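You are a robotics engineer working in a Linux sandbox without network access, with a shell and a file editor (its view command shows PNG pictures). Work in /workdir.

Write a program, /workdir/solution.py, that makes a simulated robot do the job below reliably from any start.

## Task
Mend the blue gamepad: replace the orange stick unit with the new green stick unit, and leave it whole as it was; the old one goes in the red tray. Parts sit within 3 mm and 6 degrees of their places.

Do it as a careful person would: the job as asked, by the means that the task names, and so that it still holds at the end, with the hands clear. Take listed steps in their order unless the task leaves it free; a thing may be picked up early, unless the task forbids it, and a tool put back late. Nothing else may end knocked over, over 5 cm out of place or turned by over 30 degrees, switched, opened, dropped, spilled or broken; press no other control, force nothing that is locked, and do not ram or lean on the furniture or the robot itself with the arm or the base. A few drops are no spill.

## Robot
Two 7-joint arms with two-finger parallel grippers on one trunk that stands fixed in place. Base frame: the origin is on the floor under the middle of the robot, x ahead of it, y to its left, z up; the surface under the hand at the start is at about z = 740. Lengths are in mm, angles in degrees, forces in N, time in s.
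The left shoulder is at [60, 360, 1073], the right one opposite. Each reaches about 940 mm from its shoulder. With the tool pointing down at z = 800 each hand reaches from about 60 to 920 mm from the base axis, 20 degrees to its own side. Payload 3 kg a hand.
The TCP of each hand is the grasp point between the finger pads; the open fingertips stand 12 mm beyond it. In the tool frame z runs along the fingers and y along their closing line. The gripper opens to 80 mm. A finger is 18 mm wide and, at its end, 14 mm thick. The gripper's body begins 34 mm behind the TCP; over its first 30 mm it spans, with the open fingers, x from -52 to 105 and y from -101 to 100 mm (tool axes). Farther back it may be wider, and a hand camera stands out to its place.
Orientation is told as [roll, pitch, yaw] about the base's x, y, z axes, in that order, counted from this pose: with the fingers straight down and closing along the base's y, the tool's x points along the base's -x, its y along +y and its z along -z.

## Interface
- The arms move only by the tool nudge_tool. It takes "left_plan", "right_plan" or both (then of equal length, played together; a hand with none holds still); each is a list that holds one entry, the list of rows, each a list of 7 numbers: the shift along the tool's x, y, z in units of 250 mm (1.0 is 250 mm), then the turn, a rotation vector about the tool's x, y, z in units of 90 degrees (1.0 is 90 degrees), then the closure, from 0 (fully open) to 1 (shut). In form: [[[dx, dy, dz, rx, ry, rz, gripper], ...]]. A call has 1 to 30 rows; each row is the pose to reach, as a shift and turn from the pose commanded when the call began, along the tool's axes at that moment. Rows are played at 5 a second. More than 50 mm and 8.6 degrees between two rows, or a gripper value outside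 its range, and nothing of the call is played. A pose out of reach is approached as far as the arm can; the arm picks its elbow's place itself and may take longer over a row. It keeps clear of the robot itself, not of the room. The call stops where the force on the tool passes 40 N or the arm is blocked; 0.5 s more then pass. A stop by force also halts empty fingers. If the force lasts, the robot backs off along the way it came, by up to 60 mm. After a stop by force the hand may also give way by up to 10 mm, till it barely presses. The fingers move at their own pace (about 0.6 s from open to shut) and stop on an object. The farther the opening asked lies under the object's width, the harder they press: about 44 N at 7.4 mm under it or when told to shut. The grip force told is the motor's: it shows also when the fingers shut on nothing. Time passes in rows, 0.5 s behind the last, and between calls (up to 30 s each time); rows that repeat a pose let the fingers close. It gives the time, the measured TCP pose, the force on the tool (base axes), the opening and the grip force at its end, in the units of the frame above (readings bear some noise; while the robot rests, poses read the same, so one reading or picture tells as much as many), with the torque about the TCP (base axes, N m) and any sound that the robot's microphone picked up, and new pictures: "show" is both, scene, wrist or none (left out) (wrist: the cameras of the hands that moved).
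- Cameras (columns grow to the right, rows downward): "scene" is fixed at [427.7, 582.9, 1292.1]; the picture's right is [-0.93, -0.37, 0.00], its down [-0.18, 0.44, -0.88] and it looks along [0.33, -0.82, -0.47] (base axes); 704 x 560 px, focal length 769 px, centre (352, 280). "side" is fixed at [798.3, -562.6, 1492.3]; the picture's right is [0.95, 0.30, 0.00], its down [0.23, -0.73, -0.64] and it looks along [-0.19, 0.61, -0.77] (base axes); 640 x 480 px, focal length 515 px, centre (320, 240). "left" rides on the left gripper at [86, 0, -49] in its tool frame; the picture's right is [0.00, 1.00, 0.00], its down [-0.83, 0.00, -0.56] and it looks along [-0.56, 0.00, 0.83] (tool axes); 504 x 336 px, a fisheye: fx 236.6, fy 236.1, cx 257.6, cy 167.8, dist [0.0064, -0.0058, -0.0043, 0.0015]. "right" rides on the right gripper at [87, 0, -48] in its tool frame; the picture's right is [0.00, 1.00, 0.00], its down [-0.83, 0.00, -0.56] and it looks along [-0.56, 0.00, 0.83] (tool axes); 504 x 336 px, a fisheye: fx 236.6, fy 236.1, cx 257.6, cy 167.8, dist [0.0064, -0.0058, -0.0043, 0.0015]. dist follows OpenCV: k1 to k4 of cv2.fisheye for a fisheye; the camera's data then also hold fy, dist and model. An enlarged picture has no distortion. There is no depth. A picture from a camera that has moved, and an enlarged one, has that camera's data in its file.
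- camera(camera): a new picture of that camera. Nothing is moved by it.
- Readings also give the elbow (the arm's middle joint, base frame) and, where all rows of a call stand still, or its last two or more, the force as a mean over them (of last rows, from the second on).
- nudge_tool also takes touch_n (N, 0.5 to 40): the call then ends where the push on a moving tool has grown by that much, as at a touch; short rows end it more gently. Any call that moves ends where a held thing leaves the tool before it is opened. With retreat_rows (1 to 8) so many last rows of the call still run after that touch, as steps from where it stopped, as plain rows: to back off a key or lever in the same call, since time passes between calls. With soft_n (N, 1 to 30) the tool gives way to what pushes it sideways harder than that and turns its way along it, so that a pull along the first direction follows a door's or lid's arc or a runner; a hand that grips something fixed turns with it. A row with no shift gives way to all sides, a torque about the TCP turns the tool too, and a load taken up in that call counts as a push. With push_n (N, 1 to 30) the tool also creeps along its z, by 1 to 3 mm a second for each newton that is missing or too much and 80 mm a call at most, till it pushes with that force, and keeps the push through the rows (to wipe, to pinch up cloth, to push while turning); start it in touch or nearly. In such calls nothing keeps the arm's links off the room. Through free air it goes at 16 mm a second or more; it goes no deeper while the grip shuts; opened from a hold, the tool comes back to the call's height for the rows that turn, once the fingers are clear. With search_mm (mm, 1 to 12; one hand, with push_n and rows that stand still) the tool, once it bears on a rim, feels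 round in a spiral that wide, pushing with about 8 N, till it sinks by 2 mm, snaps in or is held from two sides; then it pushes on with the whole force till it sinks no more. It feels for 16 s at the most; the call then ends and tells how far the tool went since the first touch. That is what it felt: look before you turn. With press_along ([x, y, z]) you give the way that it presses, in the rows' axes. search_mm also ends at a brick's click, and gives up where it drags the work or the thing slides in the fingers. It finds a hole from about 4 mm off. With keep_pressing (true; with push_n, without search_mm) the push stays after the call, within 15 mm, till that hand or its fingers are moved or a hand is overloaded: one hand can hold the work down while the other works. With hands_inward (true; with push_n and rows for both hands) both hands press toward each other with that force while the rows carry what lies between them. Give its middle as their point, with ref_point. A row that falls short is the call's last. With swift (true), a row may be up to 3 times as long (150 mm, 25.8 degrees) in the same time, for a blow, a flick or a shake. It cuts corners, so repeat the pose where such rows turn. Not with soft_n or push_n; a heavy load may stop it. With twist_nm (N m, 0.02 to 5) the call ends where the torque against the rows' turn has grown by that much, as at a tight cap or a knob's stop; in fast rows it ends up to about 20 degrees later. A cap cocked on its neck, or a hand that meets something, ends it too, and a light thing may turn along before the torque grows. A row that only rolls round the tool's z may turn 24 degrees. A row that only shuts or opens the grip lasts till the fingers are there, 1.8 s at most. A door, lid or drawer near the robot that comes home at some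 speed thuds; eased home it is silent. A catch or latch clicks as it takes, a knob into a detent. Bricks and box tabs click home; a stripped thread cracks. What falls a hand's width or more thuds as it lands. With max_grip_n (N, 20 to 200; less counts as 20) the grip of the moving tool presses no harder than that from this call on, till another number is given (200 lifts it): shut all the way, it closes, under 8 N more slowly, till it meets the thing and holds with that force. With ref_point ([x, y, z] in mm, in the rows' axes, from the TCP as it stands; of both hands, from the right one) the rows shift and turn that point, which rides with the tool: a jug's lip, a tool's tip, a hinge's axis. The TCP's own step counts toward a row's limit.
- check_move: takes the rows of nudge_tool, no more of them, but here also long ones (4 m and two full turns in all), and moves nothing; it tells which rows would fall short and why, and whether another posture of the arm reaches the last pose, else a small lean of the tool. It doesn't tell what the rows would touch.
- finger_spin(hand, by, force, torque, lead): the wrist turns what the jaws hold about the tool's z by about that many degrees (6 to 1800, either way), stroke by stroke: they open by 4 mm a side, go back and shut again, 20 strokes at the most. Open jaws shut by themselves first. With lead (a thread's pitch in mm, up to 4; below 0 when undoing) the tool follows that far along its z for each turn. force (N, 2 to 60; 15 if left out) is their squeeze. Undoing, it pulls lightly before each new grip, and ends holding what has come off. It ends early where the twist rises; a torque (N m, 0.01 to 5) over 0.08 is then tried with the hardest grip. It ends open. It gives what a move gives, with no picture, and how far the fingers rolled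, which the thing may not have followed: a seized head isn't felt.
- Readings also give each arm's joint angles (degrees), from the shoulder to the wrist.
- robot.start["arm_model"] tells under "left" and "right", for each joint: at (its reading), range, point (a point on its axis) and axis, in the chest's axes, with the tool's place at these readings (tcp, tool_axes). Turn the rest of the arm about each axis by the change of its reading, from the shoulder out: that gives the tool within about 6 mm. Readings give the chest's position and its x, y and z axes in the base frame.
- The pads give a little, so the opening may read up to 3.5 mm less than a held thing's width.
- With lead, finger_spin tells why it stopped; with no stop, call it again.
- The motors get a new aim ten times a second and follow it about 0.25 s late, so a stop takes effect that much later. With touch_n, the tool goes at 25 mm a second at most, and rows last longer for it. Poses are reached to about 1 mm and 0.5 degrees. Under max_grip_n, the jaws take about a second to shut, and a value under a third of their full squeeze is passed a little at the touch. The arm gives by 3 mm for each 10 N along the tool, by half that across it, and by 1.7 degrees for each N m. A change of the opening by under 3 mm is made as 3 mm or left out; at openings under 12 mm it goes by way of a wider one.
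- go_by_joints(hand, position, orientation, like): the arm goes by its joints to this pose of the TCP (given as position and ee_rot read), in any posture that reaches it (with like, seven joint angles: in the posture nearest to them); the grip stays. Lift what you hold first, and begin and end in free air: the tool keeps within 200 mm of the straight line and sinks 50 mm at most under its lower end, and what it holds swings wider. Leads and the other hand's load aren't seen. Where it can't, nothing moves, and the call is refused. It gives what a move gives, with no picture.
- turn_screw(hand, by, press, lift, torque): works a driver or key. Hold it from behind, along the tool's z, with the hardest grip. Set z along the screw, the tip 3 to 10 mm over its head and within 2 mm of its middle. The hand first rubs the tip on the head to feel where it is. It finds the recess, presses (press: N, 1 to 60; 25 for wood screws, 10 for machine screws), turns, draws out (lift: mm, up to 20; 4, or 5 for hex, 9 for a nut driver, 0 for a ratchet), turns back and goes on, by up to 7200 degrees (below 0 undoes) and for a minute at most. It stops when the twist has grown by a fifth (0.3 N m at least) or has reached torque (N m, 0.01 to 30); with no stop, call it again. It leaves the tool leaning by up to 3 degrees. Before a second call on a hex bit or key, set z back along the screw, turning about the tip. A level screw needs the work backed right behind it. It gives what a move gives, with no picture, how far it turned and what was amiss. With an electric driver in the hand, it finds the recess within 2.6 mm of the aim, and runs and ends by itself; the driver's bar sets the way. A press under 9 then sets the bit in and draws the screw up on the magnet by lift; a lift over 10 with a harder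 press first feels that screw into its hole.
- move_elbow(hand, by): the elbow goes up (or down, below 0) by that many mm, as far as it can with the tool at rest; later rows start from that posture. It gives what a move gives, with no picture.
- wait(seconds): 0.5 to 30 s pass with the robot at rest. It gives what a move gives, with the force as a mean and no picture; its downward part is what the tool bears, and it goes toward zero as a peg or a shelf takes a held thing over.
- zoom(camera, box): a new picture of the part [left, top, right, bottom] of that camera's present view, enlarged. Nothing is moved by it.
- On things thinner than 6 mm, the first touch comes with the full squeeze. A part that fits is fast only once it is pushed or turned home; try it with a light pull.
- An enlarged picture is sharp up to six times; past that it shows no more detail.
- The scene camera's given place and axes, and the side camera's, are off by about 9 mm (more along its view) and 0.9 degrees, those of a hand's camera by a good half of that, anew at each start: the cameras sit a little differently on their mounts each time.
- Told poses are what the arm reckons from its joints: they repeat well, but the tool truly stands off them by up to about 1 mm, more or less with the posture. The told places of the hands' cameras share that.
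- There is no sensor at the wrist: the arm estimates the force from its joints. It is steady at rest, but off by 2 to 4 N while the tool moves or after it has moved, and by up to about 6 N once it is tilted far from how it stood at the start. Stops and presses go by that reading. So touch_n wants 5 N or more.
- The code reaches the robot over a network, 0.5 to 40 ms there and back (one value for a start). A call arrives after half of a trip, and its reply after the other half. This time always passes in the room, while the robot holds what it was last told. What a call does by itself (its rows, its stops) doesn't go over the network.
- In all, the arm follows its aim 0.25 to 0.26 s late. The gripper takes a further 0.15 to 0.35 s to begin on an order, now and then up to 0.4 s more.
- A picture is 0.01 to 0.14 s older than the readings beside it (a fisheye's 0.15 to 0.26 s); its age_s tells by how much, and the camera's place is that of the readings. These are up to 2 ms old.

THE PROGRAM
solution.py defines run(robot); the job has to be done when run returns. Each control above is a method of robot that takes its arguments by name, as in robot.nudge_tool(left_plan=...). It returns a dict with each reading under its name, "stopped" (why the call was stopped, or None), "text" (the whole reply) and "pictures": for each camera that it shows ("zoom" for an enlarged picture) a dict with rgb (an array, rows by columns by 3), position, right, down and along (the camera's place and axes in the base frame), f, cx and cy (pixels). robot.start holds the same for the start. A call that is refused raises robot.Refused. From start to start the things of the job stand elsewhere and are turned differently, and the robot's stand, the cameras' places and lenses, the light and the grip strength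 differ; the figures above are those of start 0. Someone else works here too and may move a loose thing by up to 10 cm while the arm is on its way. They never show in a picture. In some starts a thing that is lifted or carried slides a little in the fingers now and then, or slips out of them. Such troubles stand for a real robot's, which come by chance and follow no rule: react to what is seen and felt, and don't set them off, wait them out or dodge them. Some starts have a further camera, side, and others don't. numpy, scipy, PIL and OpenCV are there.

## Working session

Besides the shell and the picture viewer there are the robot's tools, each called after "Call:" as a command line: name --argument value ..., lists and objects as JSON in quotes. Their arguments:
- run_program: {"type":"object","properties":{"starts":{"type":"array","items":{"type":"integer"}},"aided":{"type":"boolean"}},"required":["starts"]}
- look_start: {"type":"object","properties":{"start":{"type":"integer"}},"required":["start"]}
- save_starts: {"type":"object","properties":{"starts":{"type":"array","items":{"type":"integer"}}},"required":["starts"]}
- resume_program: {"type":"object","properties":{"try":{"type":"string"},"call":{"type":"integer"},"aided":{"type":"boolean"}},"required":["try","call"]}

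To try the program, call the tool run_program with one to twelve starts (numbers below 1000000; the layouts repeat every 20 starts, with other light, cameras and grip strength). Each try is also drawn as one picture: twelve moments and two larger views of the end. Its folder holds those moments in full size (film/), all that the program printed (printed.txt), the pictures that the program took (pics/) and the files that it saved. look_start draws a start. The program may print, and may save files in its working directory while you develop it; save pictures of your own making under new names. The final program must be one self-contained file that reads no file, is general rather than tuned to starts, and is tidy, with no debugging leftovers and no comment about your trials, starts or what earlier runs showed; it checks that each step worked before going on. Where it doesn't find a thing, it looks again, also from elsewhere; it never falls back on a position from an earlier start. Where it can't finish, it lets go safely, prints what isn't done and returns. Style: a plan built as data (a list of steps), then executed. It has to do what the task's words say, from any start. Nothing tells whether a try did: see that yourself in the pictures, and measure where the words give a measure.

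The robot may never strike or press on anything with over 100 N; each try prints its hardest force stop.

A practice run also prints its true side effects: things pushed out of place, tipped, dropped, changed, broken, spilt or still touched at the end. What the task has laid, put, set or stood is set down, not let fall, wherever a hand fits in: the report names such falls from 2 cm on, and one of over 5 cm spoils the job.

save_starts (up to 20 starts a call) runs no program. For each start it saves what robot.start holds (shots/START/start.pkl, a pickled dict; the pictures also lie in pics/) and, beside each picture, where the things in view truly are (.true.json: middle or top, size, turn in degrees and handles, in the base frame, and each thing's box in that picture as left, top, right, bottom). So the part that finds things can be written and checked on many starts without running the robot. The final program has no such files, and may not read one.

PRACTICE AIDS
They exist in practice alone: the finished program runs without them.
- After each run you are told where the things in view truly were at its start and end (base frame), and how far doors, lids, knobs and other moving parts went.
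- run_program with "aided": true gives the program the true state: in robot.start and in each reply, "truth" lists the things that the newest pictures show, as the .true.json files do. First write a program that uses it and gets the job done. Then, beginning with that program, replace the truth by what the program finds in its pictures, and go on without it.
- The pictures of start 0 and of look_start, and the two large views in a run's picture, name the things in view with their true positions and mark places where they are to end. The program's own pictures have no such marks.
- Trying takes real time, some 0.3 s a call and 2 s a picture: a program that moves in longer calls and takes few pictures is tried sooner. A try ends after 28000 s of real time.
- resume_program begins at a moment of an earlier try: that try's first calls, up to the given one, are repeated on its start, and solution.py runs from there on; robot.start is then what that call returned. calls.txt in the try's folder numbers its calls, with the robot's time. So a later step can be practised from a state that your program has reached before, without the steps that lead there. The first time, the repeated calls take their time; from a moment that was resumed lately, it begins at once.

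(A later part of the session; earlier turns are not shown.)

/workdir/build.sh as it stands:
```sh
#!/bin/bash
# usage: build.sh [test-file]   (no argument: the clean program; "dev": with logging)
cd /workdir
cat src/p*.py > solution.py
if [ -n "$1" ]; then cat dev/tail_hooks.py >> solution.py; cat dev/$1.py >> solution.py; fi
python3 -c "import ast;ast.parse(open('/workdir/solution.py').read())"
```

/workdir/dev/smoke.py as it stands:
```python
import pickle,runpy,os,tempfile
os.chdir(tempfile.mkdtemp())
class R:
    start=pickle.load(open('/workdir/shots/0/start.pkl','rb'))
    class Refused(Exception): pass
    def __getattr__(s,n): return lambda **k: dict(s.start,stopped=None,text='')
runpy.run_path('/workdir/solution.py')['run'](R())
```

Call:
run_program --starts '[71,49,61,53,1011,1031,1007,1018]' --aided true

```text
start 71: the program ran to its end; ended at 129 s after 85 calls; force stops 0; side effects: none; picture: runs/042_start71/film.png
truly, at the start (base frame, mm): green stick unit middle [727.0, 182.0, 761.0], turned -130.0 degrees; black thumb grip middle [676.0, 68.0, 787.0], turned -90.0 degrees; black thumb grip middle [676.0, 33.0, 787.0], turned -90.0 degrees; stick cover middle [679.0, 50.0, 771.0], turned -90.0 degrees; mend tray top [760.0, -145.0, 750.0], turned -90.0 degrees; red tray middle [760.0, -145.0, 757.0], turned -90.0 degrees; blue gamepad middle [672.0, 50.0, 760.0], turned -90.0 degrees; blue jack plug middle [788.0, -376.0, 746.0], turned -90.0 degrees; brown work board middle [700.0, 50.0, 762.0], turned -90.0 degrees; yellow jack plug middle [816.0, -394.0, 746.0], turned -90.0 degrees; blue gamepad leaflet middle [945.0, 32.0, 873.0], turned -90.0 degrees; white jack plug middle [844.0, -412.0, 746.0], turned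 -90.0 degrees; blue patch lead middle [653.0, -478.0, 742.0]; yellow patch lead middle [678.0, -478.0, 742.0]; white patch lead middle [704.0, -478.0, 742.0]; red patch lead middle [731.0, -478.0, 742.0]
truly, at the end (base frame, mm): green stick unit middle [727.0, 182.0, 761.0], turned -130.0 degrees; green stick unit middle [676.0, 33.0, 772.0], turned -90.0 degrees; black thumb grip middle [676.0, 68.0, 787.0], turned -90.0 degrees; black thumb grip middle [676.0, 33.0, 787.0], turned -90.0 degrees; stick cover middle [679.0, 50.0, 771.0], turned -90.0 degrees; orange stick unit middle [676.0, 68.0, 772.0], turned -90.0 degrees; mend tray top [760.0, -145.0, 750.0], turned -90.0 degrees; blue gamepad middle [672.0, 50.0, 760.0], turned -90.0 degrees; brown work board middle [700.0, 50.0, 762.0], turned -90.0 degrees; red tray middle [760.0, -145.0, 757.0], turned -90.0 degrees; blue gamepad leaflet middle [945.0, 32.0, 873.0], turned -90.0 degrees; yellow cloth middle [649.0, 601.0, 763.0], its own corners [[648.0, 608.0, 741.0], [619.0, 507.0, 741.0], [632.0, 577.0, 800.0], [670.0, 719.0, 741.0]], 22% lying open; blue jack plug middle [788.0, -376.0, 746.0], turned -90.0 degrees

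start 49: the program ran to its end; ended at 154 s after 100 calls; force stops 0; side effects: none; picture: runs/042_start49/film.png
truly, at the start (base frame, mm): green stick unit middle [739.0, 257.0, 761.0], turned -125.0 degrees; black thumb grip middle [726.0, 68.0, 787.0], turned -90.0 degrees; black thumb grip middle [726.0, 33.0, 787.0], turned -90.0 degrees; stick cover middle [729.0, 50.0, 771.0], turned -90.0 degrees; mend tray top [810.0, -145.0, 750.0], turned -90.0 degrees; red tray middle [810.0, -145.0, 757.0], turned -90.0 degrees; blue gamepad middle [722.0, 50.0, 760.0], turned -90.0 degrees; brown work board middle [750.0, 50.0, 762.0], turned -90.0 degrees
truly, at the end (base frame, mm): green stick unit middle [739.0, 257.0, 761.0], turned -125.0 degrees; green stick unit middle [726.0, 33.0, 772.0], turned -90.0 degrees; black thumb grip middle [726.0, 68.0, 787.0], turned -90.0 degrees; black thumb grip middle [726.0, 33.0, 787.0], turned -90.0 degrees; stick cover middle [729.0, 50.0, 771.0], turned -90.0 degrees; orange stick unit middle [726.0, 68.0, 772.0], turned -90.0 degrees; mend tray top [810.0, -145.0, 750.0], turned -90.0 degrees; blue gamepad middle [722.0, 50.0, 760.0], turned -90.0 degrees; brown work board middle [750.0, 50.0, 762.0], turned -90.0 degrees; red tray middle [810.0, -145.0, 757.0], turned -90.0 degrees; blue gamepad leaflet middle [1006.0, 48.0, 873.0], turned -87.0 degrees; blue patch lead middle [703.0, -478.0, 742.0]; yellow patch lead middle [728.0, -478.0, 742.0]; white patch lead middle [754.0, -478.0, 742.0]; red patch lead middle [781.0, -478.0, 742.0]; green patch lead middle [808.0, -478.0, 742.0]

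start 61: the program ran to its end; ended at 153 s after 100 calls; force stops 0; side effects: none; picture: runs/042_start61/film.png
truly, at the start (base frame, mm): green stick unit middle [772.0, 44.0, 761.0], turned -172.0 degrees; black thumb grip middle [626.0, -132.0, 787.0], turned -90.0 degrees; black thumb grip middle [626.0, -167.0, 787.0], turned -90.0 degrees; stick cover middle [629.0, -150.0, 771.0], turned -90.0 degrees; mend tray top [710.0, -345.0, 750.0], turned -90.0 degrees; red tray middle [710.0, -345.0, 757.0], turned -90.0 degrees; yellow cloth middle [599.0, 402.0, 763.0], its own corners [[597.0, 408.0, 741.0], [569.0, 307.0, 741.0], [582.0, 377.0, 800.0], [620.0, 520.0, 741.0]], 22% lying open; blue gamepad middle [622.0, -150.0, 760.0], turned -90.0 degrees; brown work board middle [650.0, -150.0, 762.0], turned -90.0 degrees; blue jack plug middle [738.0, -576.0, 746.0], turned -90.0 degrees; blue patch lead middle [604.0, -678.0, 742.0]; yellow patch lead middle [629.0, -678.0, 742.0]
truly, at the end (base frame, mm): green stick unit middle [772.0, 44.0, 761.0], turned -172.0 degrees; green stick unit middle [626.0, -167.0, 772.0], turned -90.0 degrees; black thumb grip middle [626.0, -132.0, 787.0], turned -90.0 degrees; black thumb grip middle [626.0, -167.0, 787.0], turned -90.0 degrees; stick cover middle [629.0, -150.0, 771.0], turned -90.0 degrees; orange stick unit middle [626.0, -132.0, 772.0], turned -90.0 degrees; mend tray top [710.0, -345.0, 750.0], turned -90.0 degrees; blue gamepad middle [622.0, -150.0, 760.0], turned -90.0 degrees; brown work board middle [650.0, -150.0, 762.0], turned -90.0 degrees; red tray middle [710.0, -345.0, 757.0], turned -90.0 degrees; blue gamepad leaflet middle [915.0, -139.0, 873.0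], turned -91.0 degrees; blue patch lead middle [604.0, -678.0, 742.0]; yellow patch lead middle [629.0, -678.0, 742.0]; blue jack plug middle [738.0, -576.0, 746.0], turned -90.0 degrees; white patch lead middle [654.0, -678.0, 742.0]; red patch lead middle [681.0, -678.0, 742.0]

start 53: the program ran to its end; ended at 150 s after 100 calls; force stops 0; side effects: none; picture: runs/042_start53/film.png
truly, at the start (base frame, mm): green stick unit middle [706.0, 32.0, 761.0], turned 74.0 degrees; black thumb grip middle [626.0, -32.0, 787.0], turned -90.0 degrees; black thumb grip middle [626.0, -67.0, 787.0], turned -90.0 degrees; stick cover middle [629.0, -50.0, 771.0], turned -90.0 degrees; mend tray top [710.0, -245.0, 750.0], turned -90.0 degrees; red tray middle [710.0, -245.0, 757.0], turned -90.0 degrees; blue gamepad middle [622.0, -50.0, 760.0], turned -90.0 degrees; brown work board middle [650.0, -50.0, 762.0], turned -90.0 degrees; blue jack plug middle [738.0, -476.0, 746.0], turned -90.0 degrees; yellow jack plug middle [766.0, -494.0, 746.0], turned -90.0 degrees; white jack plug middle [794.0, -512.0, 746.0], turned -90.0 degrees; yellow patch lead middle [628.0, -578.0, 742.0]; blue patch lead middle [603.0, -578.0, 742.0]; white patch lead middle [654.0, -578.0, 742.0]; blue gamepad leaflet middle [896.0, -31.0, 873.0], turned -90.0 degrees; red patch lead middle [681.0, -578.0, 742.0]
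truly, at the end (base frame, mm): green stick unit middle [706.0, 32.0, 761.0], turned 74.0 degrees; green stick unit middle [626.0, -67.0, 772.0], turned -90.0 degrees; black thumb grip middle [626.0, -32.0, 787.0], turned -90.0 degrees; black thumb grip middle [626.0, -67.0, 787.0], turned -90.0 degrees; stick cover middle [629.0, -50.0, 771.0], turned -90.0 degrees; orange stick unit middle [626.0, -32.0, 772.0], turned -90.0 degrees; mend tray top [710.0, -245.0, 750.0], turned -90.0 degrees; blue gamepad middle [622.0, -50.0, 760.0], turned -90.0 degrees; brown work board middle [650.0, -50.0, 762.0], turned -90.0 degrees; red tray middle [710.0, -245.0, 757.0], turned -90.0 degrees; blue gamepad leaflet middle [896.0, -31.0, 873.0], turned -90.0 degrees; blue patch lead middle [603.0, -578.0, 742.0]; yellow patch lead middle [628.0, -578.0, 742.0]; white patch lead middle [654.0, -578.0, 742.0]; red patch lead middle [681.0, -578.0, 742.0]; blue jack plug middle [738.0, -476.0, 746.0], turned -90.0 degrees

start 1011: the program ran to its end; ended at 149 s after 100 calls; force stops 0; side effects: none; picture: runs/042_start1011/film.png
truly, at the start (base frame, mm): green stick unit middle [727.0, 182.0, 761.0], turned -130.0 degrees; black thumb grip middle [676.0, 68.0, 787.0], turned -90.0 degrees; black thumb grip middle [676.0, 33.0, 787.0], turned -90.0 degrees; stick cover middle [679.0, 50.0, 771.0], turned -90.0 degrees; mend tray top [760.0, -145.0, 750.0], turned -90.0 degrees; red tray middle [760.0, -145.0, 757.0], turned -90.0 degrees; blue gamepad middle [672.0, 50.0, 760.0], turned -90.0 degrees; brown work board middle [700.0, 50.0, 762.0], turned -90.0 degrees; blue jack plug middle [788.0, -376.0, 746.0], turned -90.0 degrees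; yellow jack plug middle [816.0, -394.0, 746.0], turned -90.0 degrees; blue patch lead middle [654.0, -478.0, 742.0]; yellow patch lead middle [679.0, -478.0, 742.0]; white patch lead middle [704.0, -478.0, 742.0]; red patch lead middle [731.0, -478.0, 742.0]; blue gamepad leaflet middle [945.0, 32.0, 873.0], turned -90.0 degrees; white jack plug middle [844.0, -412.0, 746.0], turned -90.0 degrees
truly, at the end (base frame, mm): green stick unit middle [727.0, 182.0, 761.0], turned -130.0 degrees; green stick unit middle [676.0, 33.0, 772.0], turned -90.0 degrees; black thumb grip middle [676.0, 68.0, 787.0], turned -90.0 degrees; black thumb grip middle [676.0, 33.0, 787.0], turned -90.0 degrees; stick cover middle [679.0, 50.0, 771.0], turned -90.0 degrees; orange stick unit middle [676.0, 68.0, 772.0], turned -90.0 degrees; mend tray top [760.0, -145.0, 750.0], turned -90.0 degrees; blue gamepad middle [672.0, 50.0, 760.0], turned -90.0 degrees; brown work board middle [700.0, 50.0, 762.0], turned -90.0 degrees; red tray middle [760.0, -145.0, 757.0], turned -90.0 degrees; blue gamepad leaflet middle [945.0, 32.0, 873.0], turned -90.0 degrees; blue patch lead middle [654.0, -478.0, 742.0]; yellow patch lead middle [679.0, -478.0, 742.0]; white patch lead middle [704.0, -478.0, 742.0]; red patch lead middle [731.0, -478.0, 742.0]; green patch lead middle [758.0, -478.0, 742.0]

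start 1031: the program ran to its end; ended at 151 s after 100 calls; force stops 0; side effects: none; picture: runs/042_start1031/film.png
truly, at the start (base frame, mm): green stick unit middle [727.0, 182.0, 761.0], turned -130.0 degrees; black thumb grip middle [676.0, 68.0, 787.0], turned -90.0 degrees; black thumb grip middle [676.0, 33.0, 787.0], turned -90.0 degrees; stick cover middle [679.0, 50.0, 771.0], turned -90.0 degrees; mend tray top [760.0, -145.0, 750.0], turned -90.0 degrees; red tray middle [760.0, -145.0, 757.0], turned -90.0 degrees; blue gamepad middle [672.0, 50.0, 760.0], turned -90.0 degrees; brown work board middle [700.0, 50.0, 762.0], turned -90.0 degrees; blue patch lead middle [653.0, -478.0, 742.0]; yellow patch lead middle [678.0, -478.0, 742.0]; blue jack plug middle [788.0, -376.0, 746.0], turned -90.0 degrees; white patch lead middle [704.0, -478.0, 742.0]
truly, at the end (base frame, mm): green stick unit middle [727.0, 182.0, 761.0], turned -130.0 degrees; green stick unit middle [676.0, 33.0, 772.0], turned -90.0 degrees; black thumb grip middle [676.0, 68.0, 787.0], turned -90.0 degrees; black thumb grip middle [676.0, 33.0, 787.0], turned -90.0 degrees; stick cover middle [679.0, 50.0, 771.0], turned -90.0 degrees; orange stick unit middle [676.0, 68.0, 772.0], turned -90.0 degrees; mend tray top [760.0, -145.0, 750.0], turned -90.0 degrees; blue gamepad middle [672.0, 50.0, 760.0], turned -90.0 degrees; brown work board middle [700.0, 50.0, 762.0], turned -90.0 degrees; red tray middle [760.0, -145.0, 757.0], turned -90.0 degrees; blue gamepad leaflet middle [945.0, 32.0, 873.0], turned -90.0 degrees; blue patch lead middle [653.0, -478.0, 742.0]; yellow patch lead middle [678.0, -478.0, 742.0]; white patch lead middle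 [704.0, -478.0, 742.0]; red patch lead middle [731.0, -478.0, 742.0]; green patch lead middle [758.0, -478.0, 742.0]

start 1007: the program ran to its end; ended at 154 s after 100 calls; force stops 0; side effects: none; picture: runs/042_start1007/film.png
truly, at the start (base frame, mm): green stick unit middle [755.0, 105.0, 763.0], turned 45.0 degrees; black thumb grip middle [626.0, -82.0, 787.0], turned -90.0 degrees; black thumb grip middle [626.0, -117.0, 787.0], turned -90.0 degrees; stick cover middle [629.0, -100.0, 771.0], turned -90.0 degrees; mend tray top [710.0, -295.0, 750.0], turned -90.0 degrees; red tray middle [710.0, -295.0, 757.0], turned -90.0 degrees; yellow cloth middle [599.0, 451.0, 763.0], its own corners [[598.0, 458.0, 741.0], [569.0, 357.0, 741.0], [582.0, 427.0, 800.0], [620.0, 569.0, 741.0]], 22% lying open; blue gamepad middle [622.0, -100.0, 760.0], turned -90.0 degrees; blue jack plug middle [738.0, -526.0, 746.0], turned -90.0 degrees; brown work board middle [650.0, -100.0, 762.0], turned -90.0 degrees; blue patch lead middle [603.0, -628.0, 742.0]; yellow patch lead middle [628.0, -628.0, 742.0]; yellow jack plug middle [766.0, -544.0, 746.0], turned -90.0 degrees; white patch lead middle [654.0, -628.0, 742.0]; red patch lead middle [681.0, -628.0, 742.0]; green patch lead middle [708.0, -628.0, 742.0]
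truly, at the end (base frame, mm): green stick unit middle [755.0, 105.0, 763.0], turned 45.0 degrees; green stick unit middle [626.0, -117.0, 772.0], turned -90.0 degrees; black thumb grip middle [626.0, -82.0, 787.0], turned -90.0 degrees; black thumb grip middle [626.0, -117.0, 787.0], turned -90.0 degrees; stick cover middle [629.0, -100.0, 771.0], turned -90.0 degrees; orange stick unit middle [626.0, -82.0, 772.0], turned -90.0 degrees; mend tray top [710.0, -295.0, 750.0], turned -90.0 degrees; blue gamepad middle [622.0, -100.0, 760.0], turned -90.0 degrees; brown work board middle [650.0, -100.0, 762.0], turned -90.0 degrees; red tray middle [710.0, -295.0, 757.0], turned -90.0 degrees; blue gamepad leaflet middle [913.0, -172.0, 873.0], turned -87.0 degrees; blue patch lead middle [603.0, -628.0, 742.0]; yellow patch lead middle [628.0, -628.0, 742.0]; white patch lead middle [654.0, -628.0, 742.0]; blue jack plug middle [738.0, -526.0, 746.0], turned -90.0 degrees; red patch lead middle [681.0, -628.0, 742.0]

start 1018: the program ran to its end; ended at 149 s after 100 calls; force stops 0; side effects: none; picture: runs/042_start1018/film.png
truly, at the start (base frame, mm): green stick unit middle [823.0, -67.0, 761.0], turned 78.0 degrees; black thumb grip middle [726.0, -32.0, 787.0], turned -90.0 degrees; black thumb grip middle [726.0, -67.0, 787.0], turned -90.0 degrees; stick cover middle [729.0, -50.0, 771.0], turned -90.0 degrees; mend tray top [810.0, -245.0, 750.0], turned -90.0 degrees; blue gamepad middle [722.0, -50.0, 760.0], turned -90.0 degrees; red tray middle [810.0, -245.0, 757.0], turned -90.0 degrees; brown work board middle [750.0, -50.0, 762.0], turned -90.0 degrees
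truly, at the end (base frame, mm): green stick unit middle [823.0, -67.0, 761.0], turned 78.0 degrees; green stick unit middle [726.0, -67.0, 772.0], turned -90.0 degrees; black thumb grip middle [726.0, -32.0, 787.0], turned -90.0 degrees; black thumb grip middle [726.0, -67.0, 787.0], turned -90.0 degrees; stick cover middle [729.0, -50.0, 771.0], turned -90.0 degrees; orange stick unit middle [726.0, -32.0, 772.0], turned -90.0 degrees; mend tray top [810.0, -245.0, 750.0], turned -90.0 degrees; blue gamepad middle [722.0, -50.0, 760.0], turned -90.0 degrees; brown work board middle [750.0, -50.0, 762.0], turned -90.0 degrees; red tray middle [810.0, -245.0, 757.0], turned -90.0 degrees; blue gamepad leaflet middle [1007.0, -71.0, 873.0], turned -93.0 degrees; blue patch lead middle [704.0, -578.0, 742.0]; yellow patch lead middle [729.0, -578.0, 742.0]; white patch lead middle [754.0, -578.0, 742.0]; red patch lead middle [781.0, -578.0, 742.0]; green patch lead middle [808.0, -578.0, 742.0]
```

```bash
cd /workdir; for d in runs/042_*; do echo $d; grep -E "fit .*\|.*\||MOUNT|!!!" $d/log.txt | sed "s/^ *fit//; s/ t0.0//g; s/\/[0-9]*//g"; done | cut -c1-150
```

```text
runs/042_start1007
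 0.94 [628.9 -99.6 746. ] y0.0 | 0.97  | 0.97 [628.3 -99.4 746.2] y0.0 | 0.97 
 0.92 [629.9 -99.5 745.8] y-0.2 | 0.98  | 0.97 
MOUNT 0 [83.67, -4.26, -56.02] [-27.41, -26.61, 86.91] [87.75, 4.44, -47.51] [-26.91, -27.25, 87.01] 746.09
 0.96 [628.7 -99.9 745.6] y-0.1 | 0.99  | 0.96 [628.5 -99.4 746.4] y-0.1 | 0.96 
 0.95 [ 633.3 -102.   743.9] y-3.6 | 0.78  | 0.49 
!!!!! the left camera could not be calibrated
MOUNT 1 [83.68, -4.13, -56.05] [-27.38, -26.64, 86.97] [86.4, -0.52, -48.8] [-26.74, -26.77, 87.0] 746.01
 0.96 [628.5 -99.6 745.8] y0.0 | 0.97  | 0.97 [628.4 -99.7 746.3] y0.0 | 0.96 
 0.94 [629.8 -99.5 745.7] y-0.2 | 0.98  | 0.97 
MOUNT 2 [83.87, -4.27, -56.21] [-27.41, -26.58, 86.94] [87.72, 4.48, -47.54] [-26.87, -27.25, 87.02] 746.08
runs/042_start1011
 0.95 [679.4  50.4 746.5] y0.1 | 0.99  | 0.97 [678.9  50.7 746.8] y-0.0 | 0.99 
 0.94 [679.5  49.8 746.6] y0.0 | 1.00  | 0.99 
MOUNT 0 [86.36, -1.57, -47.87] [-27.0, -27.04, 87.53] [79.94, -4.25, -48.32] [-27.15, -26.26, 87.0] 746.64
 0.96 [679.   50.3 746.4] y-0.0 | 0.99  | 0.96 [678.7  50.2 746.9] y-0.0 | 0.97 
 0.94 [679.2  49.7 746.3] y0.0 | 0.98  | 0.98 
MOUNT 1 [86.59, -1.47, -48.1] [-26.92, -27.04, 87.57] [79.89, -4.2, -48.34] [-27.09, -26.25, 87.0] 746.63
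 0.95 [679.2  50.4 746.4] y0.0 | 0.99  | 0.97 [679.1  50.5 746.7] y-0.0 | 0.96 
 0.94 [679.5  49.6 746.6] y0.0 | 0.98  | 0.99 
MOUNT 2 [86.29, -1.54, -47.97] [-26.93, -27.01, 87.53] [79.93, -4.31, -48.28] [-27.19, -26.24, 86.98] 746.53
runs/042_start1018
 0.94 [729.2 -49.8 746.3] y0.0 | 0.98  | 0.96 [728.8 -49.7 747. ] y-0.0 | 0.96 
 0.94 [729.3 -50.1 746.1] y0.2 | 0.99  | 0.97 
MOUNT 0 [81.43, -0.05, -48.1] [-27.22, -26.6, 87.13] [88.79, -3.78, -55.48] [-26.92, -26.25, 86.96] 746.63
 0.96 [729.4 -49.8 746.3] y-0.1 | 0.98  | 0.95 [729.  -49.6 746.5] y-0.1 | 0.94 
 0.96 [728.9 -50.6 746. ] y0.1 | 0.98  | 0.97 
MOUNT 1 [81.49, 0.1, -48.01] [-27.22, -26.69, 87.2] [88.74, -3.75, -55.51] [-26.9, -26.22, 87.0] 746.4
 0.96 [729.4 -49.6 746.1] y-0.0 | 0.98  | 0.96 [728.9 -49.6 746.6] y0.0 | 0.96 
 0.95 [729.2 -50.  746.2] y0.1 | 0.98  | 0.97 
MOUNT 2 [81.47, 0.04, -48.03] [-27.25, -26.65, 87.19] [88.85, -3.82, -55.33] [-27.01, -26.29, 86.95] 746.35
runs/042_start1031
 0.91 [679.4  49.8 746.9] y-0.1 | 0.98  | 0.97 [679.2  50.  746.8] y-0.1 | 0.99 
 0.93 [679.3  49.9 746.5] y0.0 | 0.99  | 1.00 
MOUNT 0 [89.85, 5.84, -48.68] [-26.17, -27.02, 87.14] [81.14, -5.55, -41.64] [-27.63, -27.4, 86.66] 746.85
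 0.95 [679.5  50.2 746.7] y-0.1 | 0.98  | 0.96 [679.3  50.1 747.1] y-0.1 | 0.99 
 0.94 [679.1  49.9 746.2] y0.0 | 0.98  | 0.99 
MOUNT 1 [89.82, 5.87, -48.62] [-26.21, -27.02, 87.18] [81.18, -5.61, -41.55] [-27.66, -27.42, 86.61] 746.86
 0.95 [679.4  50.1 746.7] y-0.0 | 0.96  | 0.96 [679.2  49.9 746.8] y-0.0 | 0.96 
 0.94 [679.4  49.9 746.3] y0.1 | 0.99  | 0.95 
MOUNT 2 [90.0, 5.72, -48.65] [-26.27, -26.99, 87.12] [81.28, -5.63, -41.43] [-27.74, -27.5, 86.57] 746.76
runs/042_start49
 0.93 [729.2  49.7 746.6] y-0.1 | 0.99  | 0.98 [729.1  50.4 746.9] y-0.1 | 0.96 
 0.94 [729.9  50.6 746.3] y0.1 | 0.97  | 0.97 
MOUNT 0 [95.11, -3.48, -49.63] [-27.13, -27.41, 87.1] [84.63, -5.22, -56.98] [-26.76, -26.92, 87.27] 746.77
 0.94 [729.8  50.  746. ] y-0.0 | 0.98  | 0.98 [729.   50.2 747. ] y-0.1 | 0.96 
 0.94 [729.5  50.6 745.8] y0.1 | 0.97  | 0.97 
MOUNT 1 [95.21, -3.55, -49.45] [-27.23, -27.46, 87.08] [84.73, -5.11, -57.5] [-26.56, -26.83, 87.32] 746.53
 0.94 [729.5  50.2 746.2] y-0.1 | 0.96  | 0.98 [729.   50.3 747. ] y-0.1 | 0.88 
 0.94 [729.6  50.6 745.9] y0.1 | 0.97  | 0.97 
MOUNT 2 [95.29, -3.57, -49.56] [-27.24, -27.43, 87.08] [84.5, -5.11, -57.23] [-26.62, -26.85, 87.33] 746.59
runs/042_start53
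 0.92 [629.5 -50.4 746.4] y-0.1 | 0.98  | 0.97 [629.4 -50.  746.5] y-0.1 | 0.99 
 0.93 [629.  -50.2 746.2] y-0.0 | 1.00  | 0.96 
MOUNT 0 [85.02, -5.62, -38.54] [-26.15, -26.7, 86.39] [83.93, 4.56, -43.08] [-26.2, -26.82, 86.72] 746.47
 0.94 [629.3 -50.7 746.3] y-0.1 | 0.98  | 0.97 [629.1 -50.4 746.5] y-0.2 | 0.97 
 0.94 [628.5 -50.1 745.8] y-0.1 | 1.00  | 0.95 
MOUNT 1 [85.2, -5.63, -38.62] [-26.15, -26.69, 86.4] [83.93, 4.69, -43.2] [-26.12, -26.8, 86.79] 746.39
 0.93 [629.4 -50.3 746.3] y-0.1 | 0.99  | 0.97 [629.1 -50.3 746.6] y-0.2 | 0.99 
 0.94 [629.1 -50.2 746. ] y-0.1 | 0.99  | 0.97 
MOUNT 2 [85.09, -5.54, -38.62] [-26.1, -26.7, 86.44] [83.87, 4.66, -43.09] [-26.13, -26.83, 86.76] 746.48
runs/042_start61
 0.94 [ 629.2 -149.9  746.4] y-0.0 | 0.99  | 0.96 [ 628.9 -149.8  746.3] y-0.0 | 0.99 
 0.95 [ 629.3 -149.7  745.7] y0.0 | 0.99  | 1.00 
MOUNT 0 [86.26, -1.13, -53.58] [-26.81, -26.81, 87.48] [87.86, 0.02, -52.14] [-27.52, -27.55, 86.84] 746.38
 0.95 [ 629.4 -149.7  745.9] y-0.0 | 0.96  | 0.96 [ 628.9 -149.7  746.5] y-0.0 | 0.97 
 0.95 [ 628.8 -149.8  745.7] y0.1 | 0.98  | 0.97 
MOUNT 1 [86.31, -1.07, -53.54] [-26.83, -26.84, 87.53] [88.29, 0.07, -52.46] [-27.48, -27.54, 86.86] 746.21
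 0.94 [ 629.  -149.8  746.1] y-0.0 | 0.99  | 0.96 [ 629.1 -149.7  746.5] y-0.1 | 0.98 
 0.95 [ 629.3 -149.7  745.7] y0.0 | 0.98  | 1.00 
MOUNT 2 [86.3, -0.97, -53.61] [-26.74, -26.89, 87.52] [87.87, 0.06, -52.15] [-27.51, -27.57, 86.85] 746.34
runs/042_start71
 0.93 [679.6  50.3 747.1] y-0.1 | 0.99  | 0.97 [679.6  50.2 747.1] y-0.2 | 0.97 
 0.93 [679.5  50.3 746.4] y0.0 | 0.98  | 0.96 
MOUNT 0 [88.99, 0.66, -45.26] [-26.47, -27.08, 87.36] [85.55, 4.34, -45.72] [-27.15, -26.4, 87.07] 747.1
 0.97 [679.2  50.2 746.9] y-0.1 | 0.99  | 0.98 [679.2  49.8 747.4] y-0.2 | 0.97 
 0.95 [679.   50.  746.1] y-0.1 | 0.98  | 0.97 
MOUNT 1 [89.32, 0.73, -45.47] [-26.43, -27.07, 87.4] [85.5, 4.37, -45.79] [-27.11, -26.36, 87.11] 747.13
 0.96 [682.8  48.3 745.5] y-3.7 | 0.80  | 0.97 [680.9  53.6 745.8] y-3.7 | 0.75 
!!!!! the right camera could not be calibrated
MOUNT 2 [86.51, -0.01, -48.85] [-26.64, -26.83, 87.1] [86.6, -0.3, -49.2] [-26.71, -26.85, 87.08] 747.13
```

```bash
cd /workdir; rm -rf old/src_v7; cp -r src old/src_v7; ./build.sh none; python3 dev/smoke.py 2>&1 | tail -1 | cut -c1-80
```

```text
Not done: stand the green unit ready; take off the right thumb grip; take off th
```

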